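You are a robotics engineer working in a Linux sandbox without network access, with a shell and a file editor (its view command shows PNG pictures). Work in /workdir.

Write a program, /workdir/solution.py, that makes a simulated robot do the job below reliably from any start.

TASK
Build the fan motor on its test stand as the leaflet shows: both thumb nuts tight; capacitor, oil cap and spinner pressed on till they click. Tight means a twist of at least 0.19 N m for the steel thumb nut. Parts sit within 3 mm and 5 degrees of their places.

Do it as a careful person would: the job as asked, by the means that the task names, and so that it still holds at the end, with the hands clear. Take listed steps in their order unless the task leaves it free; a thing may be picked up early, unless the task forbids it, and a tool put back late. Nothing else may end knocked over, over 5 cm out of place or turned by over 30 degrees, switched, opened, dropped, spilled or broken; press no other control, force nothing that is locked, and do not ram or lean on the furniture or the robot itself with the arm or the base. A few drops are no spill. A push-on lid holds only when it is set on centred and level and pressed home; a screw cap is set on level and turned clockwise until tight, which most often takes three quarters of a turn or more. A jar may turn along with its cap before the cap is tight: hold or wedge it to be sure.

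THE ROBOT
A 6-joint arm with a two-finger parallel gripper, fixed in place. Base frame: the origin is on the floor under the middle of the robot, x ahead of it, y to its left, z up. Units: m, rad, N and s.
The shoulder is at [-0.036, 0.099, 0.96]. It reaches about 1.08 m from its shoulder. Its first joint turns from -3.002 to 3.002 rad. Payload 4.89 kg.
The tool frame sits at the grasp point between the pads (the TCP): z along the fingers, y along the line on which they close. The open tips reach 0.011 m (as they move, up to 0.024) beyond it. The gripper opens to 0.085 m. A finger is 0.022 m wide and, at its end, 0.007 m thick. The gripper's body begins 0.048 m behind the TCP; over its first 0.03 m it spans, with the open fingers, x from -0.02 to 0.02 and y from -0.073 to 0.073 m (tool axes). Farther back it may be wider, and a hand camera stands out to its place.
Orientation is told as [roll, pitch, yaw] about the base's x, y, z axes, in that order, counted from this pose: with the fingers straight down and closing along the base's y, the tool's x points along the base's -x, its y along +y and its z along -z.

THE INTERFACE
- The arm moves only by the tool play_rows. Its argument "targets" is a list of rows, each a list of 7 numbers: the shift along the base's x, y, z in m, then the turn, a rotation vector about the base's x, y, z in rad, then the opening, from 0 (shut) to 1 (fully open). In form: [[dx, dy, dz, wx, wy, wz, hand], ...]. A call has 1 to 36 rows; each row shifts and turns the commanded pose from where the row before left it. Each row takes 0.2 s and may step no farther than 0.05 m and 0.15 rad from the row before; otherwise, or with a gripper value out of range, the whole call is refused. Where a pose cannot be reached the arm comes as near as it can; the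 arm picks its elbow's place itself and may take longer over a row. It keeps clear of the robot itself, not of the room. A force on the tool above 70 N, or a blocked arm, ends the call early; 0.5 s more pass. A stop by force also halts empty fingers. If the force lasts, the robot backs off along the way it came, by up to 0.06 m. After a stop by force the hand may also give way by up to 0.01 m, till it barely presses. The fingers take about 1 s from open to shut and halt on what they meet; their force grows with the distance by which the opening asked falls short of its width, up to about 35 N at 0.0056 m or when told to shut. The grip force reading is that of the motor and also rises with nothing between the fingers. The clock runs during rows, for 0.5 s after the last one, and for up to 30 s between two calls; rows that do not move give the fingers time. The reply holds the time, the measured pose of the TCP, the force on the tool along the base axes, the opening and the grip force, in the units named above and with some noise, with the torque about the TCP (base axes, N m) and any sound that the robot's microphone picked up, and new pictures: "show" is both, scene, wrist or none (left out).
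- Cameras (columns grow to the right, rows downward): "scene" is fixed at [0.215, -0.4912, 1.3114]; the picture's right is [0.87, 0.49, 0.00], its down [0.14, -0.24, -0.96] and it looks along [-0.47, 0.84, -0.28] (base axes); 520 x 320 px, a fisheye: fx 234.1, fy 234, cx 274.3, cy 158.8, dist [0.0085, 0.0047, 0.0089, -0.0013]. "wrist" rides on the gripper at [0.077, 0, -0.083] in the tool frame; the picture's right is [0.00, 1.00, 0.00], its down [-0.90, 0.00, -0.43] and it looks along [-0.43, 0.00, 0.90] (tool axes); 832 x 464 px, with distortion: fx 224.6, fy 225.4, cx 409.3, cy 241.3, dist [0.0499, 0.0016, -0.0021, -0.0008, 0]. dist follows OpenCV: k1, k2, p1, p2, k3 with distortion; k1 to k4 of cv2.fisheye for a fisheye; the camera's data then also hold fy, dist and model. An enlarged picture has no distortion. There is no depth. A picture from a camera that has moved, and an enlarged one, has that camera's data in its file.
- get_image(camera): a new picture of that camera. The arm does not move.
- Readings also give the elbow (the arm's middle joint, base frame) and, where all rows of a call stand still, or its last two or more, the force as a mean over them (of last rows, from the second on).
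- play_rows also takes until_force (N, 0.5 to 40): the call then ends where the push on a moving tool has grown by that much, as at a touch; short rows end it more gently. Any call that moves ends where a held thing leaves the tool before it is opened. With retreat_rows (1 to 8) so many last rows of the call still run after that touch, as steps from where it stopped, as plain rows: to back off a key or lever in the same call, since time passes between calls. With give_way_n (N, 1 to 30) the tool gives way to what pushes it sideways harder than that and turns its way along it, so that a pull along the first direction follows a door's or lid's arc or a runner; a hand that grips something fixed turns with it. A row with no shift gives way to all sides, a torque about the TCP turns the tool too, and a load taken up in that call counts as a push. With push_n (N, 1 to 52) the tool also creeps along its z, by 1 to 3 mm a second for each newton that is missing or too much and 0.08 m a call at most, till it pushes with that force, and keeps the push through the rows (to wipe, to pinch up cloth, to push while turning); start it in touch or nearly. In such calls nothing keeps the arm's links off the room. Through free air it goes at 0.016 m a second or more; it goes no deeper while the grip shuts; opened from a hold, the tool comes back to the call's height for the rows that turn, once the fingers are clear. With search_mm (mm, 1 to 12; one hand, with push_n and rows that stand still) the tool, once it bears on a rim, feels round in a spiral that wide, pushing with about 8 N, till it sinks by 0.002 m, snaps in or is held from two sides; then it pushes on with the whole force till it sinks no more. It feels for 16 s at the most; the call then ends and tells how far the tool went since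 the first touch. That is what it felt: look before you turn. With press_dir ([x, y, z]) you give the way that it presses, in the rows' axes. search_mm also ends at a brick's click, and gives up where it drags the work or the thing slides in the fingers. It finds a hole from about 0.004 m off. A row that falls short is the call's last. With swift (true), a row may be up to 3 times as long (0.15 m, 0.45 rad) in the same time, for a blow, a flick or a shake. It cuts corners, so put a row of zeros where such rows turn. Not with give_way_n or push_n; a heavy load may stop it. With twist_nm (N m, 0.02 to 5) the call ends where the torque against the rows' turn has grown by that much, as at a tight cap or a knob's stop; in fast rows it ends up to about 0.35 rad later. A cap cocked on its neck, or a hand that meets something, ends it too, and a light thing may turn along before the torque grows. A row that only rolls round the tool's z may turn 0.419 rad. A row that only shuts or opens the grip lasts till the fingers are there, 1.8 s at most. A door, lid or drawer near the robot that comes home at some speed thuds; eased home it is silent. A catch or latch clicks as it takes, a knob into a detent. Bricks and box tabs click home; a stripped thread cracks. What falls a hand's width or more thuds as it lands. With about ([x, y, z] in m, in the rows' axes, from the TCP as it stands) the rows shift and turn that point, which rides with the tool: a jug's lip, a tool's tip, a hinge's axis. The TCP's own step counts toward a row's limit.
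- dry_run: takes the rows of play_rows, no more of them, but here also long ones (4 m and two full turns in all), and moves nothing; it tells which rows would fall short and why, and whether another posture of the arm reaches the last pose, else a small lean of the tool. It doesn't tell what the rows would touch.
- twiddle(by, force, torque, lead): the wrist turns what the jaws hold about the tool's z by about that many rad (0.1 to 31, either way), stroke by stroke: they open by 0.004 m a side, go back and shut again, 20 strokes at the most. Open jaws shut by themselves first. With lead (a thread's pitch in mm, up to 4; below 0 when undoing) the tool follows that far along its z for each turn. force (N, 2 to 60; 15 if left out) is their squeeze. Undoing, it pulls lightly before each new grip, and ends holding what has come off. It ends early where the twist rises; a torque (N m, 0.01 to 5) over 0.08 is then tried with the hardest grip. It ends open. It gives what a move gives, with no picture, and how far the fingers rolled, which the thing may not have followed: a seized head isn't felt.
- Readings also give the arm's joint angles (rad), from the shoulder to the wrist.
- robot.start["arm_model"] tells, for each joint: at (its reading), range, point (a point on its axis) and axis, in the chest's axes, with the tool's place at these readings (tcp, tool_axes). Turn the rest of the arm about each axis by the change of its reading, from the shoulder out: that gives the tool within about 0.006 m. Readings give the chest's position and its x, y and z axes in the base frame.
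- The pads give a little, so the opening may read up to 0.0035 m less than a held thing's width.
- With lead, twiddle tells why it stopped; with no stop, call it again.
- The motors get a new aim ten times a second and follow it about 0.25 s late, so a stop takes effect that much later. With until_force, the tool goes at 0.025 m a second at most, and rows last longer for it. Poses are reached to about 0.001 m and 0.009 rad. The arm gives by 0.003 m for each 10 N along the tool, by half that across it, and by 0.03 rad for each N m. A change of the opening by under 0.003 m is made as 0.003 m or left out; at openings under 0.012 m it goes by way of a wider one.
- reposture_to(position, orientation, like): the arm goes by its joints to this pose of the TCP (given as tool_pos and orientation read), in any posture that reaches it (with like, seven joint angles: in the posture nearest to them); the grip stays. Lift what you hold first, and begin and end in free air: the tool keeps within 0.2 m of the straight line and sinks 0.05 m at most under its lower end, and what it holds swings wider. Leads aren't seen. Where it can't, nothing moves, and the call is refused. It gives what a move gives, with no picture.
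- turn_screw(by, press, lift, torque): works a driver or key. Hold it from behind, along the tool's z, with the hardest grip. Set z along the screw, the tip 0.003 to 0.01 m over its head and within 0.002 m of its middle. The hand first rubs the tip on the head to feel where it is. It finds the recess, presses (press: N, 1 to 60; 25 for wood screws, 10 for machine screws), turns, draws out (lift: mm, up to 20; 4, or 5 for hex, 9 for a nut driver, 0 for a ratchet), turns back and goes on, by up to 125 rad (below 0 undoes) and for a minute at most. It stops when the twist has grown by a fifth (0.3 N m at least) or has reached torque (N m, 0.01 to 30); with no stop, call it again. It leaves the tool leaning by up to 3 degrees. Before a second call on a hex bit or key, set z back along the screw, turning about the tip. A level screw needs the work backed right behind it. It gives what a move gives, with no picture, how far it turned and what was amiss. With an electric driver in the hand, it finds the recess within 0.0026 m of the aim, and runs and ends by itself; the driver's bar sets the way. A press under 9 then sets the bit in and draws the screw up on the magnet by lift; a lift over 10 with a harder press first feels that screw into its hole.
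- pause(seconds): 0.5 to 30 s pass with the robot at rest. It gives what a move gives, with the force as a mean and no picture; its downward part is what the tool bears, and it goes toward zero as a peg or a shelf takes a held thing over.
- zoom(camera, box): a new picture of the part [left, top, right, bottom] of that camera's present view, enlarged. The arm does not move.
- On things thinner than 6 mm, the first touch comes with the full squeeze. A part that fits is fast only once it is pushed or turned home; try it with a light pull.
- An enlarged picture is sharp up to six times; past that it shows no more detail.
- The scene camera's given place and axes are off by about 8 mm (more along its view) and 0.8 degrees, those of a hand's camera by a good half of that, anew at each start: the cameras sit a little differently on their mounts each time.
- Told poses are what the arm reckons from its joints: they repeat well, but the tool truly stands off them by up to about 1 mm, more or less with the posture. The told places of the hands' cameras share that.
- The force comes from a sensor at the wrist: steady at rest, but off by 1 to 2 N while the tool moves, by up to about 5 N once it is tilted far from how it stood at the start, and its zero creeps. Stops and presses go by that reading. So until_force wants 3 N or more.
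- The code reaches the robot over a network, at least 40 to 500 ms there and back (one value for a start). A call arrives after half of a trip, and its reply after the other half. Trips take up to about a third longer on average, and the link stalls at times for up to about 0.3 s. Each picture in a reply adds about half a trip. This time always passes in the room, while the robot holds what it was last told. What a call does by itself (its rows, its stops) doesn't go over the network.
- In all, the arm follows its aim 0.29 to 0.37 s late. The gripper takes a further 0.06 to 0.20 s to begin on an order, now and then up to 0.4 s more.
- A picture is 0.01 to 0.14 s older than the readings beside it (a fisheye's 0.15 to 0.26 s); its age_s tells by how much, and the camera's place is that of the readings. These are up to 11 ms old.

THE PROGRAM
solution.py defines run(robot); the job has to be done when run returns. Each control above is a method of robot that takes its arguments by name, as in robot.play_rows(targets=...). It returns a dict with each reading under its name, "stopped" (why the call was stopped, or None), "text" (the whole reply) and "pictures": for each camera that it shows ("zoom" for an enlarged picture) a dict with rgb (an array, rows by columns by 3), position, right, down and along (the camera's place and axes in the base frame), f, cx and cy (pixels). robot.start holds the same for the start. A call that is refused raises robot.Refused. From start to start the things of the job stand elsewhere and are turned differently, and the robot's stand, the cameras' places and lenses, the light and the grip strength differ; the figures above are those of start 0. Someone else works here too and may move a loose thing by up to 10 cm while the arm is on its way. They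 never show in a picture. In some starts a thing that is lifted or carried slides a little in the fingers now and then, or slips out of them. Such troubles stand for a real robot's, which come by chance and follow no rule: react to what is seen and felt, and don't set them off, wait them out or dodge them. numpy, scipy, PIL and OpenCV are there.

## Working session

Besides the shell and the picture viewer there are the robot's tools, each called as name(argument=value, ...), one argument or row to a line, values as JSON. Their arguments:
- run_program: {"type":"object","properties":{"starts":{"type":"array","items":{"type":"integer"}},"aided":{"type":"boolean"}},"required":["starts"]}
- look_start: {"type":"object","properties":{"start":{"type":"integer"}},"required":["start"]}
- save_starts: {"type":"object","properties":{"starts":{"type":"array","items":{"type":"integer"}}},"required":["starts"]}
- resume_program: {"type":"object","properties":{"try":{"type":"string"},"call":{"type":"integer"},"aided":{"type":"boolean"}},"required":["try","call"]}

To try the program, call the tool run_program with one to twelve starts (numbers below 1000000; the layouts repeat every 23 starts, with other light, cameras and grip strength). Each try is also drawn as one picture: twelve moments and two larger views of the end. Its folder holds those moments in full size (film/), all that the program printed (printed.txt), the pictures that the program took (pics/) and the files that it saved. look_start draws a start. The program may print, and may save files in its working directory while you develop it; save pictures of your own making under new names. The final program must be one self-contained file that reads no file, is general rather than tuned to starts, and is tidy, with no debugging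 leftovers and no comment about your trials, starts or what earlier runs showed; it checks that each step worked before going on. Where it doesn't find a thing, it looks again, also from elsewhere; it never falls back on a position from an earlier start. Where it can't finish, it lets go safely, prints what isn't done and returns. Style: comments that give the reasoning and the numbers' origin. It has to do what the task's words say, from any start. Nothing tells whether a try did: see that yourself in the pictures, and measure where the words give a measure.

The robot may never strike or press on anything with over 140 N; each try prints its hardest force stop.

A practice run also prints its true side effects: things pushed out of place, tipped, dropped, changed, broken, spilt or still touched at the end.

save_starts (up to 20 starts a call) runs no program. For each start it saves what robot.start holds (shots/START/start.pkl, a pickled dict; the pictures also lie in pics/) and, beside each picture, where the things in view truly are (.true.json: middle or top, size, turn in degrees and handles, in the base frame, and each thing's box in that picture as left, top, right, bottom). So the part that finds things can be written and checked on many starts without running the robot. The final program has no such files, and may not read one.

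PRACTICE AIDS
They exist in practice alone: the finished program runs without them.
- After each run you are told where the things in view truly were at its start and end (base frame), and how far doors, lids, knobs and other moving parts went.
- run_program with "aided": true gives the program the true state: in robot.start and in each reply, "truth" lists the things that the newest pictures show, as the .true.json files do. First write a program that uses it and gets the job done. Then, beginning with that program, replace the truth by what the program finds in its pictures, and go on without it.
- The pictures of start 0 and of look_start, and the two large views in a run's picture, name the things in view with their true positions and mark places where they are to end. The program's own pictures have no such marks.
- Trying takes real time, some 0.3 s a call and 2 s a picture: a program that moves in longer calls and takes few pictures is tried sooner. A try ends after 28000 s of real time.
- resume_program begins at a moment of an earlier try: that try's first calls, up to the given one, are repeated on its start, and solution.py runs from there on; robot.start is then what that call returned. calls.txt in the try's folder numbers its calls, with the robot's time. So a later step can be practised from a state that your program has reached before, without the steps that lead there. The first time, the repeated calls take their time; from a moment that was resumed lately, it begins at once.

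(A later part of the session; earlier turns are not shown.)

run_program(
  starts=[1017,1012,1023,1020,2063,2075,2008,2106,2129,2028,2090],
  aided=true,
)

```text
start 1017: the program ran to its end; ended at 1470 s after 653 calls; force stops 0; side effects: none; picture: runs/040_start1017/film.png
truly, at the start (base frame, m): motor test stand middle [0.486, 0.491, 0.812], turned -38.0 degrees; rubber mount middle [0.227, 0.62, 0.776], turned -136.0 degrees; rubber mount middle [0.51, 0.672, 0.768], turned 60.0 degrees; red rear bracket middle [0.377, 0.623, 0.786], turned 137.0 degrees; sleeve bearing middle [0.259, 0.577, 0.776], turned -114.0 degrees; felt ring middle [0.237, 0.718, 0.778], turned -45.0 degrees; sleeve bearing middle [0.303, 0.797, 0.776], turned -163.0 degrees; felt ring middle [0.279, 0.675, 0.778], turned -45.0 degrees; wound stator middle [0.431, 0.664, 0.785], turned -47.0 degrees; cage rotor middle [0.581, 0.602, 0.82], turned -103.0 degrees; yellow spacer middle [0.635, 0.492, 0.765], turned -158.0 degrees; silver front bracket middle [0.45, 0.755, 0.774], turned 131.0 degrees; teal fan blade middle [0.833, 0.28, 0.781], turned 45.0 degrees; steel thumb nut middle [0.627, 0.343, 0.778], turned -96.0 degrees; steel thumb nut middle [0.72, 0.223, 0.778], turned -45.0 degrees; black oil cap middle [0.721, 0.363, 0.777], turned 13.0 degrees
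truly, at the end (base frame, m): motor test stand middle [0.486, 0.491, 0.812], turned -37.0 degrees; rubber mount middle [0.457, 0.513, 0.781], turned 150.0 degrees; red rear bracket middle [0.487, 0.491, 0.8], turned 142.0 degrees; sleeve bearing middle [0.259, 0.577, 0.776], turned -114.0 degrees; felt ring middle [0.237, 0.718, 0.778], turned -45.0 degrees; wound stator middle [0.487, 0.491, 0.821], turned 143.0 degrees; cage rotor middle [0.487, 0.491, 0.85], turned -102.0 degrees; silver front bracket middle [0.487, 0.491, 0.843], turned 142.0 degrees; teal fan blade middle [0.833, 0.28, 0.781], turned 45.0 degrees; steel thumb nut middle [0.627, 0.343, 0.778], turned -96.0 degrees; steel thumb nut middle [0.72, 0.223, 0.778], turned -45.0 degrees; black oil cap middle [0.721, 0.363, 0.777], turned 13.0 degrees; cream spinner middle [0.655, 0.24, 0.779], turned -136.0 degrees; blue run capacitor middle [0.513, 0.42, 0.794], turned 10.0 degrees; rotor board middle [0.686, 0.325, 0.775], turned -45.0 degrees; stator board middle [0.325, 0.679, 0.769], turned -45.0 degrees
capacitor: the fingers met something; trying again
capacitor fitted
rubber mount fitted
rubber mount fitted
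the red bracket is not where it was; trying again
red bracket fitted
bearing fitted
felt ring fitted
stator fitted
rotor fitted
spacer fitted
silver bracket: the fingers did not close on it as they should; trying again
silver bracket: the fingers did not close on it as they should; trying again
silver bracket: the fingers did not close on it as they should; trying again
silver bracket: the fingers did not close on it as they should; trying again
silver bracket: the fingers did not close on it as they should; trying again
silver bracket: the fingers did not close on it as they should; trying again
silver bracket: the fingers did not close on it as they should; trying again
silver bracket: the fingers did not close on it as they should; trying again
stopped: the silver bracket could not be fitted. Not done: silver bracket, thumb nut, thumb nut, bearing, felt ring, oil cap, fan blade, spinner

start 1012: the program ran to its end; ended at 1944 s after 938 calls; force stops 0; side effects: none; picture: runs/040_start1012/film.png
truly, at the start (base frame, m): motor test stand middle [0.527, 0.601, 0.812], turned -145.0 degrees; rubber mount middle [0.34, 0.737, 0.776], turned 136.0 degrees; rubber mount middle [0.421, 0.739, 0.776], turned -68.0 degrees; red rear bracket middle [0.449, 0.682, 0.777], turned 49.0 degrees; sleeve bearing middle [0.375, 0.724, 0.776], turned 66.0 degrees; felt ring middle [0.272, 0.819, 0.778], turned -40.0 degrees; sleeve bearing middle [0.395, 0.766, 0.776], turned 77.0 degrees; felt ring middle [0.318, 0.78, 0.778], turned -40.0 degrees; wound stator middle [0.451, 0.798, 0.785], turned -40.0 degrees; cage rotor middle [0.689, 0.514, 0.833], turned 150.0 degrees; yellow spacer middle [0.666, 0.636, 0.765], turned -127.0 degrees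; silver front bracket middle [0.343, 0.863, 0.782], turned -40.0 degrees; teal fan blade middle [0.818, 0.371, 0.783], turned 90.0 degrees; steel thumb nut middle [0.582, 0.378, 0.778], turned -174.0 degrees; steel thumb nut middle [0.649, 0.478, 0.778], turned -42.0 degrees; black oil cap middle [0.665, 0.294, 0.777], turned 104.0 degrees
truly, at the end (base frame, m): motor test stand middle [0.527, 0.601, 0.812], turned -145.0 degrees; rubber mount middle [0.498, 0.581, 0.781], turned -40.0 degrees; red rear bracket middle [0.527, 0.601, 0.8], turned 35.0 degrees; wound stator middle [0.526, 0.601, 0.821], turned -146.0 degrees; cage rotor middle [0.527, 0.601, 0.85], turned 177.0 degrees; silver front bracket middle [0.527, 0.602, 0.843], turned -146.0 degrees; teal fan blade middle [0.527, 0.601, 0.885], turned 126.0 degrees; steel thumb nut middle [0.556, 0.622, 0.86], turned 160.0 degrees; black oil cap middle [0.527, 0.602, 0.859], turned 142.0 degrees; cream spinner middle [0.527, 0.601, 0.911], turned -23.0 degrees; blue run capacitor middle [0.451, 0.598, 0.794], turned -171.0 degrees
capacitor fitted
rubber mount fitted
rubber mount fitted
red bracket fitted
bearing fitted
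felt ring fitted
stator fitted
rotor fitted
spacer fitted
silver bracket fitted
the thumb nut bears a twist of 0.24 N m
the thumb nut bears a twist of 0.23 N m
thumb nut fitted
the thumb nut bears a twist of 0.24 N m
the thumb nut bears a twist of 0.27 N m
thumb nut fitted
bearing fitted
felt ring fitted
oil cap fitted
fan blade fitted
spinner fitted

start 1023: the program ran to its end; ended at 2401 s after 1182 calls; force stops 0; side effects: none; picture: runs/040_start1023/film.png
truly, at the start (base frame, m): motor test stand middle [0.685, 0.627, 0.812], turned -145.0 degrees; rubber mount middle [0.368, 0.689, 0.776], turned 20.0 degrees; red rear bracket middle [0.494, 0.578, 0.776], turned -136.0 degrees; sleeve bearing middle [0.426, 0.667, 0.776], turned 7.0 degrees; sleeve bearing middle [0.429, 0.616, 0.776], turned -66.0 degrees; felt ring middle [0.421, 0.746, 0.778], turned -45.0 degrees; wound stator middle [0.567, 0.744, 0.785], turned 55.0 degrees; cage rotor middle [0.816, 0.645, 0.777], turned 23.0 degrees; yellow spacer middle [0.8, 0.464, 0.774], turned -160.0 degrees; silver front bracket middle [0.453, 0.827, 0.782], turned -45.0 degrees; teal fan blade middle [0.987, 0.376, 0.783], turned -81.0 degrees; steel thumb nut middle [0.751, 0.413, 0.778], turned -71.0 degrees; steel thumb nut middle [0.796, 0.38, 0.778], turned -8.0 degrees; black oil cap middle [0.72, 0.324, 0.777], turned -23.0 degrees; cream spinner middle [0.823, 0.217, 0.779], turned -29.0 degrees; blue run capacitor middle [0.535, 0.819, 0.782], turned 5.0 degrees
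truly, at the end (base frame, m): motor test stand middle [0.685, 0.627, 0.812], turned -145.0 degrees; rubber mount middle [0.655, 0.606, 0.781], turned 55.0 degrees; red rear bracket middle [0.685, 0.626, 0.8], turned -146.0 degrees; wound stator middle [0.685, 0.627, 0.821], turned 35.0 degrees; cage rotor middle [0.685, 0.626, 0.85], turned -48.0 degrees; silver front bracket middle [0.685, 0.627, 0.843], turned -146.0 degrees; teal fan blade middle [0.685, 0.627, 0.886], turned -55.0 degrees; steel thumb nut middle [0.714, 0.647, 0.86], turned -89.0 degrees; steel thumb nut middle [0.655, 0.606, 0.86], turned -26.0 degrees; black oil cap middle [0.685, 0.627, 0.859], turned -1.0 degrees; cream spinner middle [0.685, 0.626, 0.911], turned 6.0 degrees; blue run capacitor middle [0.609, 0.623, 0.794], turned 167.0 degrees
capacitor fitted
rubber mount fitted
rubber mount fitted
red bracket fitted
bearing fitted
felt ring fitted
stator fitted
rotor fitted
spacer fitted
silver bracket fitted
the thumb nut bears a twist of 0.22 N m
the thumb nut bears a twist of 0.22 N m
thumb nut fitted
the thumb nut bears a twist of 0.44 N m
the thumb nut bears a twist of 0.48 N m
thumb nut fitted
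bearing fitted
felt ring fitted
oil cap fitted
fan blade fitted
spinner fitted

start 1020: the program ran to its end; ended at 2375 s after 1022 calls; force stops 0; side effects: none; picture: runs/040_start1020/film.png
truly, at the start (base frame, m): motor test stand middle [0.612, 0.553, 0.812], turned -43.0 degrees; rubber mount middle [0.284, 0.708, 0.776], turned 83.0 degrees; rubber mount middle [0.344, 0.677, 0.776], turned -180.0 degrees; red rear bracket middle [0.461, 0.557, 0.78], turned 129.0 degrees; felt ring middle [0.343, 0.753, 0.778], turned -45.0 degrees; felt ring middle [0.385, 0.711, 0.778], turned -45.0 degrees; wound stator middle [0.515, 0.689, 0.785], turned -43.0 degrees; cage rotor middle [0.73, 0.433, 0.82], turned 43.0 degrees; yellow spacer middle [0.705, 0.626, 0.765], turned 98.0 degrees; silver front bracket middle [0.42, 0.765, 0.782], turned 132.0 degrees; teal fan blade middle [0.87, 0.285, 0.783], turned 48.0 degrees; steel thumb nut middle [0.561, 0.437, 0.769], turned 29.0 degrees; steel thumb nut middle [0.757, 0.328, 0.778], turned 59.0 degrees; black oil cap middle [0.75, 0.223, 0.777], turned -84.0 degrees; cream spinner middle [0.812, 0.543, 0.77], turned -79.0 degrees; blue run capacitor middle [0.504, 0.856, 0.773], turned -2.0 degrees
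truly, at the end (base frame, m): motor test stand middle [0.612, 0.553, 0.812], turned -43.0 degrees; red rear bracket middle [0.613, 0.553, 0.8], turned 137.0 degrees; wound stator middle [0.612, 0.553, 0.821], turned 137.0 degrees; cage rotor middle [0.613, 0.554, 0.85], turned 55.0 degrees; silver front bracket middle [0.612, 0.554, 0.843], turned -43.0 degrees; teal fan blade middle [0.613, 0.554, 0.885], turned 47.0 degrees; steel thumb nut middle [0.586, 0.578, 0.86], turned -72.0 degrees; steel thumb nut middle [0.639, 0.529, 0.86], turned -28.0 degrees; black oil cap middle [0.612, 0.554, 0.859], turned -90.0 degrees; cream spinner middle [0.613, 0.554, 0.911], turned -98.0 degrees; blue run capacitor middle [0.632, 0.48, 0.794], turned 10.0 degrees; stator board middle [0.431, 0.714, 0.769], turned -45.0 degrees
capacitor: it slipped out of the fingers; trying again
capacitor fitted
rubber mount fitted
rubber mount fitted
red bracket fitted
bearing fitted
felt ring fitted
stator fitted
rotor fitted
spacer fitted
silver bracket fitted
the thumb nut bears a twist of 0.28 N m
the thumb nut bears a twist of 0.24 N m
thumb nut fitted
the thumb nut bears a twist of 0.22 N m
the thumb nut bears a twist of 0.25 N m
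thumb nut fitted
bearing fitted
felt ring fitted
oil cap fitted
fan blade fitted
spinner fitted

start 2063: the program ran to its end; ended at 2387 s after 1079 calls; force stops 0; side effects: none; picture: runs/040_start2063/film.png
truly, at the start (base frame, m): motor test stand middle [0.532, 0.729, 0.812], turned 47.0 degrees; rubber mount middle [0.469, 0.866, 0.768], turned 135.0 degrees; rubber mount middle [0.237, 0.793, 0.776], turned -96.0 degrees; red rear bracket middle [0.343, 0.753, 0.788], turned -45.0 degrees; sleeve bearing middle [0.201, 0.778, 0.776], turned 26.0 degrees; felt ring middle [0.237, 0.859, 0.778], turned -45.0 degrees; sleeve bearing middle [0.258, 0.891, 0.776], turned 125.0 degrees; felt ring middle [0.279, 0.817, 0.778], turned -45.0 degrees; wound stator middle [0.394, 0.824, 0.785], turned 29.0 degrees; cage rotor middle [0.753, 0.712, 0.777], turned 136.0 degrees; yellow spacer middle [0.621, 0.572, 0.774], turned 122.0 degrees; silver front bracket middle [0.311, 0.898, 0.782], turned -45.0 degrees; teal fan blade middle [0.775, 0.53, 0.783], turned -135.0 degrees; steel thumb nut middle [0.488, 0.508, 0.769], turned 78.0 degrees; steel thumb nut middle [0.726, 0.378, 0.778], turned -65.0 degrees; black oil cap middle [0.616, 0.405, 0.777], turned 145.0 degrees
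truly, at the end (base frame, m): motor test stand middle [0.532, 0.729, 0.812], turned 47.0 degrees; rubber mount middle [0.507, 0.704, 0.781], turned 174.0 degrees; red rear bracket middle [0.533, 0.729, 0.8], turned -133.0 degrees; wound stator middle [0.533, 0.73, 0.821], turned 47.0 degrees; cage rotor middle [0.533, 0.73, 0.85], turned -121.0 degrees; silver front bracket middle [0.532, 0.73, 0.843], turned -134.0 degrees; teal fan blade middle [0.533, 0.73, 0.885], turned -133.0 degrees; steel thumb nut middle [0.557, 0.755, 0.86], turned 57.0 degrees; steel thumb nut middle [0.507, 0.703, 0.86], turned -81.0 degrees; black oil cap middle [0.532, 0.73, 0.859], turned 165.0 degrees; cream spinner middle [0.533, 0.73, 0.911], turned 30.0 degrees; blue run capacitor middle [0.605, 0.748, 0.794], turned 115.0 degrees; rotor board middle [0.698, 0.478, 0.775], turned -41.0 degrees
capacitor fitted
rubber mount fitted
rubber mount: it cannot be made out between the fingers; trying again
rubber mount fitted
red bracket fitted
bearing fitted
felt ring fitted
stator fitted
rotor fitted
spacer fitted
silver bracket fitted
the thumb nut bears a twist of 0.31 N m
the thumb nut bears a twist of 0.26 N m
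thumb nut fitted
the thumb nut bears a twist of 0.27 N m
the thumb nut bears a twist of 0.28 N m
thumb nut fitted
bearing fitted
felt ring fitted
oil cap fitted
fan blade fitted
spinner fitted

start 2075: the program ran to its end; ended at 2099 s after 1004 calls; force stops 0; side effects: none; picture: runs/040_start2075/film.png
truly, at the start (base frame, m): motor test stand middle [0.486, 0.491, 0.812], turned -38.0 degrees; rubber mount middle [0.227, 0.62, 0.776], turned -136.0 degrees; rubber mount middle [0.51, 0.672, 0.768], turned 60.0 degrees; red rear bracket middle [0.377, 0.623, 0.786], turned 137.0 degrees; sleeve bearing middle [0.259, 0.577, 0.776], turned -114.0 degrees; felt ring middle [0.237, 0.718, 0.778], turned -45.0 degrees; sleeve bearing middle [0.303, 0.797, 0.776], turned -163.0 degrees; felt ring middle [0.279, 0.675, 0.778], turned -45.0 degrees; wound stator middle [0.431, 0.664, 0.785], turned -47.0 degrees; cage rotor middle [0.581, 0.602, 0.82], turned -103.0 degrees; yellow spacer middle [0.635, 0.492, 0.765], turned -158.0 degrees; silver front bracket middle [0.45, 0.755, 0.774], turned 131.0 degrees; teal fan blade middle [0.833, 0.28, 0.781], turned 45.0 degrees; steel thumb nut middle [0.627, 0.343, 0.778], turned -96.0 degrees; steel thumb nut middle [0.72, 0.223, 0.778], turned -45.0 degrees; black oil cap middle [0.721, 0.363, 0.777], turned 13.0 degrees
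truly, at the end (base frame, m): motor test stand middle [0.486, 0.491, 0.812], turned -38.0 degrees; rubber mount middle [0.514, 0.469, 0.781], turned -86.0 degrees; red rear bracket middle [0.486, 0.491, 0.8], turned -38.0 degrees; wound stator middle [0.486, 0.491, 0.821], turned 142.0 degrees; cage rotor middle [0.486, 0.491, 0.85], turned -105.0 degrees; silver front bracket middle [0.486, 0.491, 0.843], turned 142.0 degrees; teal fan blade middle [0.486, 0.492, 0.886], turned 142.0 degrees; steel thumb nut middle [0.458, 0.513, 0.86], turned -129.0 degrees; black oil cap middle [0.486, 0.491, 0.859], turned -21.0 degrees; cream spinner middle [0.486, 0.491, 0.911], turned -112.0 degrees; blue run capacitor middle [0.513, 0.42, 0.794], turned 2.0 degrees; rotor board middle [0.686, 0.325, 0.775], turned -45.0 degrees; stator board middle [0.325, 0.679, 0.769], turned -45.0 degrees
capacitor fitted
rubber mount fitted
rubber mount fitted
red bracket fitted
bearing fitted
felt ring fitted
stator fitted
rotor fitted
spacer fitted
silver bracket fitted
the thumb nut bears a twist of 0.24 N m
the thumb nut bears a twist of 0.24 N m
thumb nut fitted
the thumb nut bears a twist of 0.22 N m
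the thumb nut bears a twist of 0.34 N m
thumb nut fitted
bearing fitted
felt ring fitted
oil cap fitted
fan blade fitted
spinner fitted

start 2008: the program ran to its end; ended at 2065 s after 1035 calls; force stops 0; side effects: none; picture: runs/040_start2008/film.png
truly, at the start (base frame, m): motor test stand middle [0.452, 0.684, 0.812], turned 13.0 degrees; rubber mount middle [0.156, 0.849, 0.776], turned -45.0 degrees; rubber mount middle [0.39, 0.931, 0.776], turned -139.0 degrees; red rear bracket middle [0.308, 0.788, 0.788], turned -45.0 degrees; sleeve bearing middle [0.257, 0.738, 0.776], turned 141.0 degrees; felt ring middle [0.202, 0.894, 0.778], turned -45.0 degrees; sleeve bearing middle [0.283, 0.721, 0.776], turned -45.0 degrees; felt ring middle [0.244, 0.852, 0.778], turned -45.0 degrees; wound stator middle [0.374, 0.838, 0.785], turned 161.0 degrees; cage rotor middle [0.666, 0.673, 0.829], turned -11.0 degrees; yellow spacer middle [0.619, 0.57, 0.774], turned 39.0 degrees; silver front bracket middle [0.28, 0.976, 0.782], turned -88.0 degrees; teal fan blade middle [0.817, 0.475, 0.781], turned -73.0 degrees; steel thumb nut middle [0.522, 0.57, 0.773], turned 45.0 degrees; steel thumb nut middle [0.684, 0.361, 0.778], turned -46.0 degrees; black oil cap middle [0.563, 0.45, 0.777], turned 120.0 degrees
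truly, at the end (base frame, m): motor test stand middle [0.452, 0.684, 0.812], turned 13.0 degrees; rubber mount middle [0.417, 0.675, 0.781], turned -141.0 degrees; red rear bracket middle [0.452, 0.684, 0.8], turned -166.0 degrees; wound stator middle [0.451, 0.684, 0.821], turned -167.0 degrees; cage rotor middle [0.451, 0.684, 0.85], turned -20.0 degrees; silver front bracket middle [0.451, 0.684, 0.843], turned -167.0 degrees; teal fan blade middle [0.451, 0.684, 0.885], turned -77.0 degrees; steel thumb nut middle [0.487, 0.692, 0.86], turned 45.0 degrees; black oil cap middle [0.451, 0.684, 0.859], turned -61.0 degrees; cream spinner middle [0.451, 0.684, 0.911], turned 148.0 degrees; blue run capacitor middle [0.523, 0.66, 0.794], turned 29.0 degrees; rotor board middle [0.651, 0.502, 0.775], turned -45.0 degrees
capacitor fitted
rubber mount fitted
rubber mount fitted
red bracket fitted
bearing fitted
felt ring fitted
stator fitted
rotor fitted
spacer fitted
silver bracket fitted
the thumb nut bears a twist of 0.31 N m
the thumb nut bears a twist of 0.26 N m
thumb nut fitted
the thumb nut bears a twist of 0.27 N m
the thumb nut bears a twist of 0.33 N m
thumb nut fitted
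bearing fitted
felt ring fitted
oil cap: it slipped out of the fingers; trying again
oil cap fitted
fan blade: it slipped out of the fingers; trying again
fan blade fitted
spinner fitted

start 2106: the program ran to its end; ended at 2037 s after 1004 calls; force stops 0; side effects: none; picture: runs/040_start2106/film.png
truly, at the start (base frame, m): motor test stand middle [0.593, 0.51, 0.812], turned -146.0 degrees; rubber mount middle [0.332, 0.507, 0.776], turned -158.0 degrees; rubber mount middle [0.354, 0.477, 0.776], turned 119.0 degrees; red rear bracket middle [0.419, 0.54, 0.782], turned 11.0 degrees; sleeve bearing middle [0.392, 0.81, 0.768], turned -44.0 degrees; felt ring middle [0.272, 0.682, 0.778], turned -45.0 degrees; sleeve bearing middle [0.523, 0.617, 0.767], turned -15.0 degrees; felt ring middle [0.315, 0.64, 0.778], turned -45.0 degrees; wound stator middle [0.449, 0.647, 0.785], turned -45.0 degrees; cage rotor middle [0.748, 0.428, 0.829], turned -146.0 degrees; yellow spacer middle [0.636, 0.412, 0.765], turned -15.0 degrees; silver front bracket middle [0.346, 0.721, 0.782], turned -45.0 degrees; teal fan blade middle [0.841, 0.253, 0.783], turned 142.0 degrees; steel thumb nut middle [0.589, 0.308, 0.778], turned -122.0 degrees; black oil cap middle [0.662, 0.151, 0.777], turned 179.0 degrees; cream spinner middle [0.686, 0.308, 0.779], turned -7.0 degrees
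truly, at the end (base frame, m): motor test stand middle [0.593, 0.51, 0.812], turned -146.0 degrees; rubber mount middle [0.563, 0.49, 0.781], turned 160.0 degrees; red rear bracket middle [0.592, 0.51, 0.8], turned 33.0 degrees; sleeve bearing middle [0.392, 0.81, 0.768], turned -44.0 degrees; felt ring middle [0.272, 0.682, 0.778], turned -45.0 degrees; wound stator middle [0.593, 0.51, 0.821], turned -146.0 degrees; cage rotor middle [0.592, 0.51, 0.85], turned -134.0 degrees; silver front bracket middle [0.593, 0.51, 0.843], turned -147.0 degrees; teal fan blade middle [0.841, 0.253, 0.783], turned 142.0 degrees; steel thumb nut middle [0.623, 0.531, 0.86], turned -142.0 degrees; steel thumb nut middle [0.563, 0.49, 0.86], turned -131.0 degrees; black oil cap middle [0.662, 0.151, 0.777], turned 179.0 degrees; cream spinner middle [0.686, 0.308, 0.779], turned -7.0 degrees; blue run capacitor middle [0.517, 0.508, 0.794], turned 92.0 degrees; stator board middle [0.361, 0.643, 0.769], turned -45.0 degrees; rotor board middle [0.722, 0.276, 0.775], turned -43.0 degrees
capacitor fitted
rubber mount fitted
rubber mount fitted
red bracket fitted
bearing fitted
felt ring fitted
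stator fitted
rotor fitted
spacer fitted
silver bracket fitted
the thumb nut bears a twist of 0.31 N m
the thumb nut bears a twist of 0.31 N m
thumb nut fitted
the thumb nut bears a twist of 0.32 N m
the thumb nut bears a twist of 0.30 N m
thumb nut fitted
stopped: no bearing was found. Not done: bearing, felt ring, oil cap, fan blade, spinner

start 2129: the program ran to its end; ended at 2272 s after 1024 calls; force stops 0; side effects: none; picture: runs/040_start2129/film.png
truly, at the start (base frame, m): motor test stand middle [0.593, 0.51, 0.812], turned -146.0 degrees; rubber mount middle [0.332, 0.507, 0.776], turned -158.0 degrees; rubber mount middle [0.354, 0.477, 0.776], turned 119.0 degrees; red rear bracket middle [0.419, 0.54, 0.782], turned 11.0 degrees; sleeve bearing middle [0.392, 0.81, 0.768], turned -44.0 degrees; felt ring middle [0.272, 0.682, 0.778], turned -45.0 degrees; sleeve bearing middle [0.523, 0.617, 0.767], turned -15.0 degrees; felt ring middle [0.315, 0.64, 0.778], turned -45.0 degrees; wound stator middle [0.449, 0.647, 0.785], turned -45.0 degrees; cage rotor middle [0.748, 0.428, 0.829], turned -146.0 degrees; yellow spacer middle [0.636, 0.412, 0.765], turned -15.0 degrees; silver front bracket middle [0.346, 0.721, 0.782], turned -45.0 degrees; teal fan blade middle [0.841, 0.253, 0.783], turned 142.0 degrees; steel thumb nut middle [0.589, 0.308, 0.778], turned -122.0 degrees; steel thumb nut middle [0.703, 0.222, 0.778], turned -116.0 degrees; black oil cap middle [0.662, 0.151, 0.777], turned 179.0 degrees
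truly, at the end (base frame, m): motor test stand middle [0.593, 0.511, 0.812], turned -146.0 degrees; rubber mount middle [0.562, 0.491, 0.781], turned -120.0 degrees; red rear bracket middle [0.593, 0.51, 0.8], turned 34.0 degrees; wound stator middle [0.592, 0.51, 0.821], turned -146.0 degrees; cage rotor middle [0.593, 0.51, 0.85], turned -136.0 degrees; silver front bracket middle [0.593, 0.511, 0.843], turned -146.0 degrees; teal fan blade middle [0.593, 0.51, 0.886], turned -146.0 degrees; steel thumb nut middle [0.622, 0.531, 0.86], turned -143.0 degrees; black oil cap middle [0.593, 0.511, 0.859], turned -148.0 degrees; cream spinner middle [0.593, 0.51, 0.911], turned 10.0 degrees; blue run capacitor middle [0.517, 0.508, 0.794], turned 84.0 degrees; stator board middle [0.361, 0.643, 0.769], turned -45.0 degrees; rotor board middle [0.722, 0.276, 0.775], turned -43.0 degrees
capacitor fitted
rubber mount fitted
rubber mount fitted
red bracket fitted
bearing fitted
felt ring fitted
stator fitted
rotor fitted
spacer fitted
silver bracket fitted
the thumb nut bears a twist of 0.25 N m
the thumb nut bears a twist of 0.24 N m
thumb nut fitted
the thumb nut bears a twist of 0.25 N m
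the thumb nut bears a twist of 0.24 N m
thumb nut fitted
bearing fitted
felt ring fitted
oil cap fitted
fan blade fitted
spinner fitted

start 2028: the program ran to its end; ended at 1439 s after 648 calls; force stops 0; side effects: none; picture: runs/040_start2028/film.png
truly, at the start (base frame, m): motor test stand middle [0.565, 0.63, 0.812], turned 156.0 degrees; rubber mount middle [0.349, 0.677, 0.776], turned -7.0 degrees; rubber mount middle [0.402, 0.788, 0.776], turned -89.0 degrees; red rear bracket middle [0.378, 0.718, 0.788], turned -45.0 degrees; sleeve bearing middle [0.293, 0.684, 0.776], turned -111.0 degrees; felt ring middle [0.272, 0.824, 0.778], turned -45.0 degrees; sleeve bearing middle [0.373, 0.608, 0.767], turned 143.0 degrees; felt ring middle [0.315, 0.781, 0.778], turned -45.0 degrees; wound stator middle [0.475, 0.774, 0.785], turned -123.0 degrees; cage rotor middle [0.707, 0.539, 0.832], turned -43.0 degrees; yellow spacer middle [0.696, 0.486, 0.774], turned 120.0 degrees; silver front bracket middle [0.346, 0.863, 0.782], turned -45.0 degrees; teal fan blade middle [0.867, 0.431, 0.783], turned -112.0 degrees; steel thumb nut middle [0.591, 0.46, 0.778], turned -132.0 degrees; steel thumb nut middle [0.728, 0.343, 0.778], turned 137.0 degrees; black oil cap middle [0.682, 0.298, 0.777], turned 178.0 degrees
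truly, at the end (base frame, m): motor test stand middle [0.565, 0.63, 0.812], turned 156.0 degrees; red rear bracket middle [0.566, 0.63, 0.8], turned 156.0 degrees; sleeve bearing middle [0.373, 0.608, 0.767], turned 143.0 degrees; felt ring middle [0.315, 0.781, 0.778], turned -45.0 degrees; wound stator middle [0.566, 0.63, 0.821], turned 156.0 degrees; cage rotor middle [0.566, 0.631, 0.85], turned -34.0 degrees; yellow spacer middle [0.566, 0.631, 0.838], turned 106.0 degrees; silver front bracket middle [0.829, 0.225, 0.773], turned -136.0 degrees; teal fan blade middle [0.867, 0.431, 0.783], turned -112.0 degrees; steel thumb nut middle [0.591, 0.46, 0.778], turned -132.0 degrees; steel thumb nut middle [0.728, 0.343, 0.778], turned 137.0 degrees; black oil cap middle [0.682, 0.298, 0.777], turned 178.0 degrees; cream spinner middle [0.621, 0.334, 0.779], turned -162.0 degrees; blue run capacitor middle [0.524, 0.693, 0.794], turned 135.0 degrees; rotor board middle [0.722, 0.423, 0.775], turned -43.0 degrees
capacitor fitted
rubber mount fitted
rubber mount fitted
red bracket fitted
bearing fitted
felt ring fitted
stator: it slipped out of the fingers; trying again
stator fitted
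rotor fitted
spacer fitted
silver bracket: it slipped out of the fingers; trying again
the silver bracket is not where it was; trying again
stopped: the silver bracket could not be fitted. Not done: silver bracket, thumb nut, thumb nut, bearing, felt ring, oil cap, fan blade, spinner

start 2090: the program ran to its end; ended at 1989 s after 932 calls; force stops 0; side effects: none; picture: runs/040_start2090/film.png
truly, at the start (base frame, m): motor test stand middle [0.481, 0.626, 0.812], turned -138.0 degrees; rubber mount middle [0.118, 0.74, 0.776], turned -45.0 degrees; rubber mount middle [0.285, 0.695, 0.776], turned -47.0 degrees; red rear bracket middle [0.327, 0.641, 0.779], turned 55.0 degrees; sleeve bearing middle [0.214, 0.69, 0.776], turned -128.0 degrees; felt ring middle [0.164, 0.786, 0.778], turned -45.0 degrees; felt ring middle [0.207, 0.744, 0.778], turned -45.0 degrees; wound stator middle [0.341, 0.752, 0.785], turned -45.0 degrees; cage rotor middle [0.484, 0.563, 0.778], turned -132.0 degrees; yellow spacer middle [0.575, 0.447, 0.774], turned 83.0 degrees; silver front bracket middle [0.238, 0.825, 0.782], turned -45.0 degrees; teal fan blade middle [0.748, 0.349, 0.783], turned -17.0 degrees; steel thumb nut middle [0.441, 0.454, 0.769], turned -162.0 degrees; steel thumb nut middle [0.542, 0.332, 0.778], turned 155.0 degrees; black oil cap middle [0.563, 0.287, 0.777], turned -43.0 degrees; cream spinner middle [0.565, 0.381, 0.779], turned 100.0 degrees
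truly, at the end (base frame, m): motor test stand middle [0.481, 0.626, 0.812], turned -138.0 degrees; rubber mount middle [0.454, 0.602, 0.781], turned -99.0 degrees; red rear bracket middle [0.481, 0.626, 0.8], turned 42.0 degrees; wound stator middle [0.481, 0.627, 0.821], turned -138.0 degrees; cage rotor middle [0.481, 0.627, 0.85], turned 18.0 degrees; silver front bracket middle [0.482, 0.626, 0.843], turned -138.0 degrees; teal fan blade middle [0.481, 0.626, 0.886], turned 41.0 degrees; steel thumb nut middle [0.508, 0.65, 0.86], turned 172.0 degrees; black oil cap middle [0.482, 0.626, 0.859], turned -8.0 degrees; cream spinner middle [0.481, 0.627, 0.911], turned 106.0 degrees; blue run capacitor middle [0.407, 0.614, 0.794], turned -126.0 degrees; rotor board middle [0.606, 0.383, 0.775], turned -43.0 degrees; stator board middle [0.253, 0.748, 0.769], turned -45.0 degrees
capacitor fitted
rubber mount fitted
rubber mount fitted
red bracket fitted
bearing fitted
felt ring fitted
stator fitted
rotor fitted
spacer fitted
silver bracket fitted
the thumb nut bears a twist of 0.31 N m
the thumb nut bears a twist of 0.28 N m
thumb nut fitted
the thumb nut bears a twist of 0.28 N m
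the thumb nut bears a twist of 0.35 N m
thumb nut fitted
bearing fitted
felt ring fitted
oil cap fitted
fan blade fitted
spinner fitted
```

```bash
cd /workdir; cat tr.sh; cat dev/wrap.py; grep -n "fit DONE" runs/040_start1017/trace.txt | tail -2
```

```text
#!/bin/bash
# usage: tr.sh rundir [fromstep [tostep]]  (compact trace)
python3 - "$@" <<'PY'
import sys,re
L=open('/workdir/runs/%s/trace.txt'%sys.argv[1]).read().split('\n')
a=int(sys.argv[2]) if len(sys.argv)>2 else -1; b=int(sys.argv[3]) if len(sys.argv)>3 else 99
step=-1; out=[]
for l in L:
    if l.startswith('STEP'): step=int(l.split()[1])
    if not a<=step<=b or re.match(r'     [a-z]',l): continue
    l=re.sub(r' +',' ',l); l=re.sub(r'stopped in row (\d+): the force on the tool changed.*',r'T\1',l); l=re.sub(r'stopped in row (\d+): the torque grew.*',r'TWIST\1',l)
    l=re.sub(r' cpu\d$','',l).replace('[ ','[').replace(' ]',']').replace('until=','u').replace('| true d','|').replace('see_hold True','hold')
    if 'u3.5' in l and not re.search(r'T\d+$',l) or re.search(r'insert *$',l): continue
    if 'fit_stand' in l and float(l.split()[3][1:])>.5 and max(abs(float(v)) for v in l.split('[')[1].split(']')[0].split())<.7: continue
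    if 'hold still0' in l and 's- ' in l and ('tilt' not in l or abs(float(l.split('tilt ')[1].split()[0])-float(l.split('est ')[1][:-1].split(')')[0]))<2.5): continue
    k='P' if 'push_' in l else 'W' if 'twist=' in l and 'TWIST' not in l else None
    if k and len(out)>1 and out[-1][0]==k and out[-2][0]==k: out[-1]=(k,l,out[-1][2]+1)
    else: out.append((k,l,2))
for k,l,n in out: print(l[:170]+(' (x%d)'%n if n>2 else ''))
PY


# ---- dev tracing
import pickle as _pk, time as _tm, traceback as _tb, os as _os, resource as _rs
np.set_printoptions(precision=2, suppress=True, linewidth=220)
_LOG=[]; _T=open('trace.txt','w'); _B=[]; _N0=[0]; _TRUTH=[None]
_NAMES={'test stand':'test stand','capacitor':'capacitor','rubber mount':'mount','red bracket':'red rear','bearing':'sleeve bearing','felt ring':'felt ring','stator':'wound stator','rotor':'cage rotor','spacer':'spacer','silver bracket':'silver front','thumb nut':'thumb nut','oil cap':'oil cap','fan blade':'fan blade','spinner':'spinner'}
def _say(*a): print(*a,file=_T,flush=True)
def _n(): return len(_LOG)+_N0[0]
class _Rec:
    def __init__(s,r): s._r=r; s.start=r.start; s.Refused=r.Refused
    def __getattr__(s,name):
        def call(**kw):
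            r=getattr(s._r,name)(**kw); c=dict(r)
            if c.get('pictures'): c['pictures']={k:{a:b for a,b in p.items() if a!='rgb'} for k,p in c['pictures'].items()}
            _LOG.append((name,kw,c)); o={k[:5]:round(v,2) for k,v in kw.items() if k not in('targets','box','camera','press_dir')}
            if name=='zoom': _TRUTH[0]=r.get('truth')
            else:
                ex=[l[:60] for l in r['text'].split('\n') if l.startswith(('heard','the tool went'))]
                if o.get('until') in (3.5,12,30,40) or 'push_' in o or 'twist' in o or r['stopped'] or ex:
                    b=_B[0]; b.arm.reading,keep=r,b.arm.reading; P=b.arm.tool; b.arm.reading=keep
                    if b.work.stand: P=inv(b.work.stand.pose)@P@(b.carrier.held if b.carrier.held is not None else shift(z=.0244))
                    _say('    #%d t%.0f'%(_n(),r['clock']),*['%s=%g'%kv for kv in o.items()],P[:3,3]/MM,'F',np.array(r['force']),'Tz%.2f w%.1f'%(r['wrist_torque'][2],r['width']/MM),*ex,(r['stopped'] or '')[:70])
            return r
        return call
def _pz(T,S=None):
    if S is not None: T=inv(S)@T
    return '%s tilt%.1f yaw%.1f'%(T[:3,3]/MM,angle(T[:3,2],UP)/DEG,np.arctan2(T[1,0],T[0,0])/DEG)
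def _tr(kind,T):
    c=[t for t in _TRUTH[0] or [] if _NAMES[kind.name] in t['name']]
    if not c: return ''
    m=at(T,kind.shape.middle); t=min(c,key=lambda t:np.linalg.norm(t['centre']-m))
    return '| true d%s tilt %s (est %.0f)'%(np.round((t['centre']-m)/MM,1),t.get('tilt'),angle(T[:3,2],UP)/DEG)
def _hook(cls,name,after):
    f=getattr(cls,name)
    def g(s,*a,**k):
        t=_tm.process_time(); pre=getattr(s,'held',None); pre=None if pre is None else pre.copy(); n=len(_FE)
        try: r=f(s,*a,**k)
        except Exception as e: _say('  #%d %s raised %r'%(_n(),name,e)); raise
        _say('  #%d %s %s cpu%.0f'%(_n(),name,after(s,a,r,pre,_FE[n:]),_tm.process_time()-t)); return r
    setattr(cls,name,g)
_FE=[]; _fe=fit_edges; _ST=[]; _st=stillness
def fit_edges(*a,**k):
    r=_fe(*a,**k); _FE.append(r[1]); return r
def stillness(*a):
    r=_st(*a); _ST.append(r); return r
_hook(Workplace,'survey',lambda s,a,r,p,f:'bench %.4f cast %s\n'%(s.bench,s.cast)+'\n'.join('     %s s%.2f %s'%(t.kind.name,t.support,_pz(t.pose)) for t in s.things))
_hook(Workplace,'confirm',lambda s,a,r,p,f:'%s %s s%.2f %s %s'%(a[0].kind.name,r,a[0].support,_pz(a[0].pose),_tr(a[0].kind,a[0].pose)))
_hook(Workplace,'seek',lambda s,a,r,p,f:a[0].name)
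_hook(Workplace,'fit_stand',lambda s,a,r,p,f:'v%d s%.2f %s'%(len(a[0]),r[1],_pz(r[0],s.stand.pose)))
_hook(Workplace,'fit_rotor',lambda s,a,r,p,f:'tip %s s%.2f %s'%(at(inv(s.stand.pose)@r.pose,.12*UP)/MM,r.support,_tr(ROTOR,r.pose)))
_hook(Carrier,'take',lambda s,a,r,p,f:'c%.1f w%.1f/%.1f ff%.0f phi%.0f pick%.0f place%.0f goal %s last look s%.2f'%(a[1].cost,a[1].grip.width/MM,s.arm.width/MM,s.arm.reading['finger_force'],angle(s.held[:3,2],-UP)/DEG,angle(a[1].pick[:3,2],-UP)/DEG,angle(a[1].place[:3,2],-UP)/DEG,_pz(a[1].goal,s.work.stand.pose),f[0]))
_hook(Carrier,'see_hold',lambda s,a,r,p,f:'%s still%s s%s moved %s %s %s'%(r,'%.2f'%_ST.pop() if _ST else '-','%.2f/%.2f'%(f[0],max(f)) if f else '-',(at(s.held,s.thing.kind.shape.middle)-at(p,s.thing.kind.shape.middle))/MM,rotvec(s.held[:3,:3]@p[:3,:3].T)/DEG,_tr(s.thing.kind,s.part)))
_HOLDS=[]; _sh=Carrier.see_hold
def _sh2(s):
    pre=s.held.copy(); first=s.sight is None; r=_sh(s)
    _HOLDS.append(dict(call=_n(),first=first,pre=pre,post=s.held.copy(),grip=GRIPS.index(s.move.grip),start=s.move.start,ok=r)); _pk.dump(_HOLDS,open('holds.pkl','wb')); return r
Carrier.see_hold=_sh2
_hook(Carrier,'set_down',lambda s,a,r,p,f:_pz(s.thing.pose))
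_hook(Builder,'seat',lambda s,a,r,p,f:'%s %s s%.2f %s %s'%(a[0].kind.name,None if r is None else '%.1f'%(r/MM),a[0].support,_pz(a[0].pose,s.work.stand.pose),_tr(a[0].kind,a[0].pose)))
_hook(Builder,'stroke',lambda s,a,r,p,f:'%d deg, lean %.0f'%(7.5*len(r)-7.5,angle(r[0][:3,2],-UP)/DEG))
_hook(Builder,'insert',lambda s,a,r,p,f:'')
_LD=[]; _ld=Arm.load
def _ld2(s,p): r=_ld(s,p); _LD.append(r); return r
Arm.load=_ld2
def _tw():
    t=' '.join('%d'%round(100*(a-b)[1,2]) for a,b in zip(_LD[::2],_LD[1::2])); _LD.clear(); return t
_hook(Builder,'screw',lambda s,a,r,p,f:'%s twists %s'%(r,_tw()))
_hook(Builder,'press',lambda s,a,r,p,f:'')
_hook(Builder,'fit',lambda s,a,r,p,f:'DONE %s t%.0f mem%d'%(a[0].kind.name,s.arm.reading['clock'],_rs.getrusage(0).ru_maxrss/1e3))
_KINDS={k.name:k for k in (STAND,*BOARDS,*(k for k,_ in KIT))}
_fit=Builder.fit
def _f(s,step):
    w=s.work; k=STEPS.index(step); _say('STEP %d %s at call %d'%(k,step.kind.name,_n()))
    if k==0 or not _os.path.exists('ground.pkl'):
        g=w.ground; _pk.dump((g.level,g.grid.__dict__,g.bare,g.top),open('ground.pkl','wb'))
    _pk.dump(dict(call=_n(),step=k,opening=s.arm.opening,things=[(t.kind.name,t.pose,t.support,t.fitted) for t in w.things],
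        work={a:getattr(w,a) for a in('biases','mount_error','bench','cast')},lens=dict(w.lens,rgb=w.lens['rgb'].shape)),open('state%d.pkl'%k,'wb'))
    return _fit(s,step)
Builder.fit=_f
_init=Builder.__init__
def _i(s,r): _init(s,r); _B.append(s)
Builder.__init__=_i
def _restore(robot,d,k):
    st=_pk.load(open(f'{d}/state{k}.pkl','rb')); robot.start=dict(robot.start,pictures={'wrist':dict(st['lens'],rgb=np.zeros(st['lens']['rgb'],np.uint8))})
    b=Builder(robot); w=b.work; w.__dict__.update(st['work']); b.arm.opening=st['opening']; _N0[0]=st['call']
    for nm,T,su,fi in st['things']: t=Thing(_KINDS[nm],T,su); t.fitted=fi; w.things.append(t)
    w.stand=w.things[0]; g=w.ground=Ground.__new__(Ground); g.grid=Grid.__new__(Grid)
    g.level,g.grid.__dict__,g.bare,g.top=_pk.load(open(f'{d}/ground.pkl','rb'))
    return b
_run=run
def run(robot):
    try:
        if robot.start['clock']>1:
            d,k,*last=open('/workdir/dev/resume.txt').read().split(); b=_restore(_Rec(robot),'/workdir/runs/'+d,int(k))
            try:
                for step in STEPS[int(k):int(last[0])+1 if last else None]: b.fit(step)
            except (Trouble,Mishap) as e: print('stopped',e)
            b.withdraw()
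        else: _run(_Rec(robot))
    except Exception: _say(_tb.format_exc()); raise
    finally: _pk.dump((dict(robot.start),_LOG),open('log.pkl','wb'))
155:  #405 fit DONE rotor t849 mem297 cpu3
171:  #440 fit DONE spacer t921 mem297 cpu4
```

```bash
cd /workdir && ./tr.sh 040_start1017 9 9 | head -32; echo; ./tr.sh 040_start2028 9 9; echo; head -22 runs/040_start2106/trace.txt | grep -i "bearing\|bench"; ./tr.sh 040_start2106 -1 -1; ./tr.sh 040_start2106 12 12
```

```text
STEP 9 silver bracket at call 440
 #447 confirm silver bracket True s0.47 [561.57 777.57 784.57] tilt117.6 yaw144.8 |[-104.7 -13.8 -4.3] tilt 54 (est 118)
 #456 take raised Mishap('silver bracket: the fingers did not close on it as they should')
 #465 confirm silver bracket True s0.36 [533.01 757.41 765.17] tilt55.0 yaw145.5 |[-89.4 -12.5 1.1] tilt 54 (est 55) cpu12
 #474 take raised Mishap('silver bracket: the fingers did not close on it as they should')
 #481 confirm silver bracket True s0.45 [526.39 800.98 785.62] tilt118.7 yaw144.9 |[-69.6 -37.3 -5.1] tilt 54 (est 119) cpu12
 #489 take raised Mishap('silver bracket: the fingers did not close on it as they should')
 #498 confirm silver bracket True s0.44 [526.39 801.59 785.99] tilt116.4 yaw145.0 |[-69.4 -37.7 -6.] tilt 54 (est 116) cpu12
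 #507 take raised Mishap('silver bracket: the fingers did not close on it as they should')
 #516 confirm silver bracket True s0.44 [526.18 801.25 786.87] tilt116.3 yaw144.7 |[-69.2 -37.3 -6.9] tilt 54 (est 116) cpu12
 #525 take raised Mishap('silver bracket: the fingers did not close on it as they should')
 #534 confirm silver bracket True s0.44 [536.63 793.94 786.71] tilt116.0 yaw145.0 |[-79.7 -30. -6.8] tilt 54 (est 116) cpu12
 #543 take raised Mishap('silver bracket: the fingers did not close on it as they should')
 #552 confirm silver bracket True s0.44 [538.98 793.47 784.73] tilt116.0 yaw145.0 |[-82. -29.5 -4.8] tilt 54 (est 116) cpu12
 #561 take raised Mishap('silver bracket: the fingers did not close on it as they should')
 #569 confirm silver bracket True s0.45 [536.56 791.49 789.74] tilt118.4 yaw145.1 |[-79.7 -27.8 -9.3] tilt 54 (est 118) cpu12
 #577 take raised Mishap('silver bracket: the fingers did not close on it as they should')
 #586 confirm silver bracket False s0.45 [536.56 791.49 789.74] tilt118.4 yaw145.1 |[-79.7 -27.8 -9.3] tilt 54 (est 118) cpu12
 #606 confirm silver bracket True s0.67 [440.9 747.11 765.72] tilt54.4 yaw131.2 |[0.8 -0.3 0.4] tilt 54 (est 54)
 #606 seek silver bracket
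 #613 hold still- s0.57/0.57 moved [-0.15 0.02 0.16] [0.14 -0.23 -0.] |[1. -0.7 0.7] tilt 54 (est 54)
 #614 take c11.0 w24.0/24.0 ff32 phi48 pick6 place48 goal [498.4 -115.56 -0.] tilt0.0 yaw-52.5 last look s0.62
 #620 t1393 u3.5 [497.84 -115.09 -0.14] F [0.1 -1.1 -1.9] Tz0.09 w24.0 T13
 #622 set_down [810.34 97.15 759.77] tilt0.3 yaw-90.2
 #629 confirm silver bracket True s0.66 [809.19 96.95 759.77] tilt1.7 yaw-90.3 |[0.4 -0.9 -0.3] tilt 0 (est 2)
 #636 hold still- s0.63/0.63 moved [0.14 0.26 0.06] [-1.49 0.22 0.07] |[-0.4 -0.6 0.9] tilt 0 (est 0)
 #637 take c0.9 w36.0/36.0 ff32 phi2 pick2 place0 goal [-0. 0. 69.5] tilt0.0 yaw0.0 last look s0.62
 #650 fit raised Trouble('the silver bracket could not be fitted')


STEP 9 silver bracket at call 405
 #411 confirm silver bracket True s0.72 [346.18 862.75 769.08] tilt0.0 yaw135.0 |[-0.2 0.2 -0.6] tilt 0 (est 0)
 #418 hold still- s0.63/0.63 moved [-0.13 0.03 0.06] [0.24 -0.23 0.] |[0.2 0.4 0.7] tilt 0 (est 0)
 #419 take c1.1 w36.0/35.9 ff34 phi6 pick6 place6 goal [-0. 0. 69.5] tilt0.0 yaw180.0 last look s0.59
 #420 t842 [294.87 -118.27 146.37] F [-0.8 -0.8 -1.6] Tz0.02 w0.0 stopped in row 5: the held thing left the tool; the commanded pose is 
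 #422 insert raised Mishap('silver bracket: it slipped out of the fingers')
 #429 confirm silver bracket False s0.72 [345.45 858.97 906.61] tilt0.2 yaw-45.4 |[-24.4 -30. -138.1] tilt 180 (est 0)
 #447 confirm silver bracket True s0.75 [320.35 829.25 796.01] tilt179.5 yaw130.8 |[0.7 -0.2 -0.5] tilt 180 (est 179)
 #447 seek silver bracket cpu28
 #454 hold still- s0.65/0.65 moved [-0.06 0.07 0.05] [0.57 0.05 -0.07] |[0.2 -0.4 0.5] tilt 180 (est 180)
 #455 take c20.0 w36.0/35.9 ff34 phi165 pick15 place15 goal [-428.31 270.1 27.09] tilt179.5 yaw-55.8 last look s0.63
 #459 hold still0.08 s0.59/0.72 moved [-0.47 -0.03 5.32] [-0.44 1.62 -0.01] |[0.3 -0.1 -0.1] tilt 178 (est 178)
 #463 set_down [844.55 207.49 787.23] tilt179.2 yaw99.7
 #469 confirm silver bracket True s0.59 [844.45 207.95 787.29] tilt179.2 yaw-80.3 |[-0.6 0. -0.8] tilt 180 (est 179)
 #476 hold still- s0.75/0.75 moved [-0.05 0.04 0.1] [0.22 0.88 0.] |[0.4 -0.6 0.3] tilt 180 (est 180)
 #477 take c20.1 w14.0/14.0 ff33 phi149 pick31 place35 goal [-439.65 274.51 25.17] tilt115.0 yaw69.2 last look s0.71
 #482 t1012 u3.5 [-439.57 274.4 25.09] F [-2. -0.6 -0.1] Tz-0.14 w14.0 T13
 #484 set_down [854.09 199.51 785.32] tilt115.1 yaw-135.0
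 #491 confirm silver bracket True s0.67 [829.89 223.78 787.03] tilt178.5 yaw44.9 |[0.3 -0.1 -0.5] tilt 180 (est 178)
 #498 hold still- s0.63/0.63 moved [-0.12 0.18 0.33] [0.63 -0.62 0.13] |[0.2 -0.4 0.9] tilt 180 (est 179)
 #499 take c20.0 w36.0/35.9 ff34 phi164 pick15 place15 goal [-428.49 269.95 27.29] tilt178.5 yaw-44.1 last look s0.61
 #504 t1063 u3.5 [-428.09 269.44 26.63] F [-1.2 -0.4 0.1] Tz-0.04 w35.9 T13
 #506 set_down [845.65 208.75 786.87] tilt178.5 yaw111.8
 #513 confirm silver bracket True s0.63 [845.06 209.02 787.11] tilt179.8 yaw-68.8 |[-0.1 -0. -0.6] tilt 180 (est 180)
 #520 hold still- s0.76/0.76 moved [0.07 0.08 -0.24] [-0.38 0.77 -0.18] |[-0.4 -0.7 0.3] tilt 180 (est 180)
 #521 take c20.1 w14.0/14.0 ff34 phi149 pick30 place35 goal [-439.65 274.51 25.17] tilt115.0 yaw69.2 last look s0.74
 #528 set_down [855.15 199.36 785.3] tilt114.9 yaw-135.2
 #535 confirm silver bracket True s0.64 [830.46 224.14 787.39] tilt178.8 yaw-135.3 |[-0.3 -0.3 -0.9] tilt 180 (est 179) cpu12
 #542 hold still- s0.61/0.61 moved [-0.28 0.22 0.33] [0.63 -0.42 0.18] |[-0.5 -0.5 -0.4] tilt 180 (est 179)
 #543 take c20.0 w36.0/35.9 ff34 phi165 pick15 place15 goal [-428.42 270. 27.22] tilt178.8 yaw-52.5 last look s0.60
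 #548 t1175 u3.5 [-428.68 270.24 26.74] F [-1.5 -0.5 -0.4] Tz-0.04 w35.9 T13
 #550 set_down [845.86 207.78 786.98] tilt179.1 yaw103.1
 #557 confirm silver bracket True s0.60 [845.45 208.35 786.99] tilt179.5 yaw102.7
 #564 hold still- s0.68/0.68 moved [-0.05 0.03 0.] [-0.14 -0.67 -0.17] |[-0.1 -0.5 0.3] tilt 180 (est 180)
 #565 take c20.2 w14.0/14.0 ff34 phi136 pick45 place20 goal [-440.29 268.21 25.17] tilt115.0 yaw99.2 last look s0.75
 #570 t1226 u3.5 [-440.45 267.58 24.89] F [-1.1 0.1 0.1] Tz0.03 w14.0 T13
 #572 set_down [857.69 205.37 785.12] tilt115.0 yaw-105.1
 #579 confirm silver bracket True s0.63 [823.8 214.72 787.13] tilt179.7 yaw-105.4 |[0.1 -0.7 -0.6] tilt 180 (est 180)
 #583 take raised Mishap('the silver bracket is not where it was')
 #590 confirm silver bracket False s0.63 [823.8 214.72 787.13] tilt179.7 yaw-105.4 |[84.1 9.3 -0.6] tilt 180 (est 180) cpu12
 #608 confirm silver bracket True s0.63 [907.7 224.71 787.23] tilt179.4 yaw-105.5 |[0.4 -0.8 -0.7] tilt 180 (est 179)
 #608 seek silver bracket cpu35
 #615 hold still- s0.78/0.78 moved [-0.2 0.06 0.1] [0.55 -0.37 -0.05] |[-0.2 -0.4 0.4] tilt 180 (est 180)
 #616 take c20.0 w36.0/35.9 ff34 phi165 pick15 place15 goal [-428.31 270.09 27.1] tilt179.4 yaw-42.4 last look s0.79
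 #621 t1380 u3.5 [-428.37 269.71 27.03] F [0.3 0.2 1.] Tz0.03 w35.9 T13
 #623 set_down [845.8 208.39 787.27] tilt179.3 yaw113.5
 #630 confirm silver bracket True s0.69 [845.41 208.66 786.99] tilt179.5 yaw113.5
 #637 hold still- s0.76/0.76 moved [-0.02 0.08 -0.26] [-0.31 0.76 -0.29] |[-0.4 -0.1 -0.7] tilt 180 (est 180)
 #638 take c20.1 w14.0/14.0 ff34 phi149 pick30 place35 goal [-439.65 274.51 25.17] tilt115.0 yaw69.2 last look s0.74
 #643 t1426 u3.5 [-440.27 273.9 25.18] F [-2.1 -0.3 0.1] Tz-0.13 w14.0 T14
 #645 set_down [854.93 199.69 785.41] tilt115.2 yaw-135.3
 #645 fit raised Trouble('the silver bracket could not be fitted')


  #50 survey bench 0.7596 cast [0.04 0.08]
     bearing s0.77 [523.16 616.49 759.49] tilt0.0 yaw1.3
 #50 survey bench 0.7596 cast [0.04 0.08]
 #58 confirm spinner True s0.72 [686.12 307.21 768.49] tilt0.0 yaw0.5 |[-0.1 0.8 0.4] tilt 0 (est 0)
 #115 confirm silver bracket True s0.67 [347.06 720.73 768.56] tilt0.0 yaw135.0 |[-1.1 0.3 -0.1] tilt 0 (est 0)
 #115 seek silver bracket
 #215 seek raised Trouble('no bearing was found')
STEP 12 bearing at call 899
 #1002 seek raised Trouble('no bearing was found')
 #1002 fit raised Trouble('no bearing was found')
```

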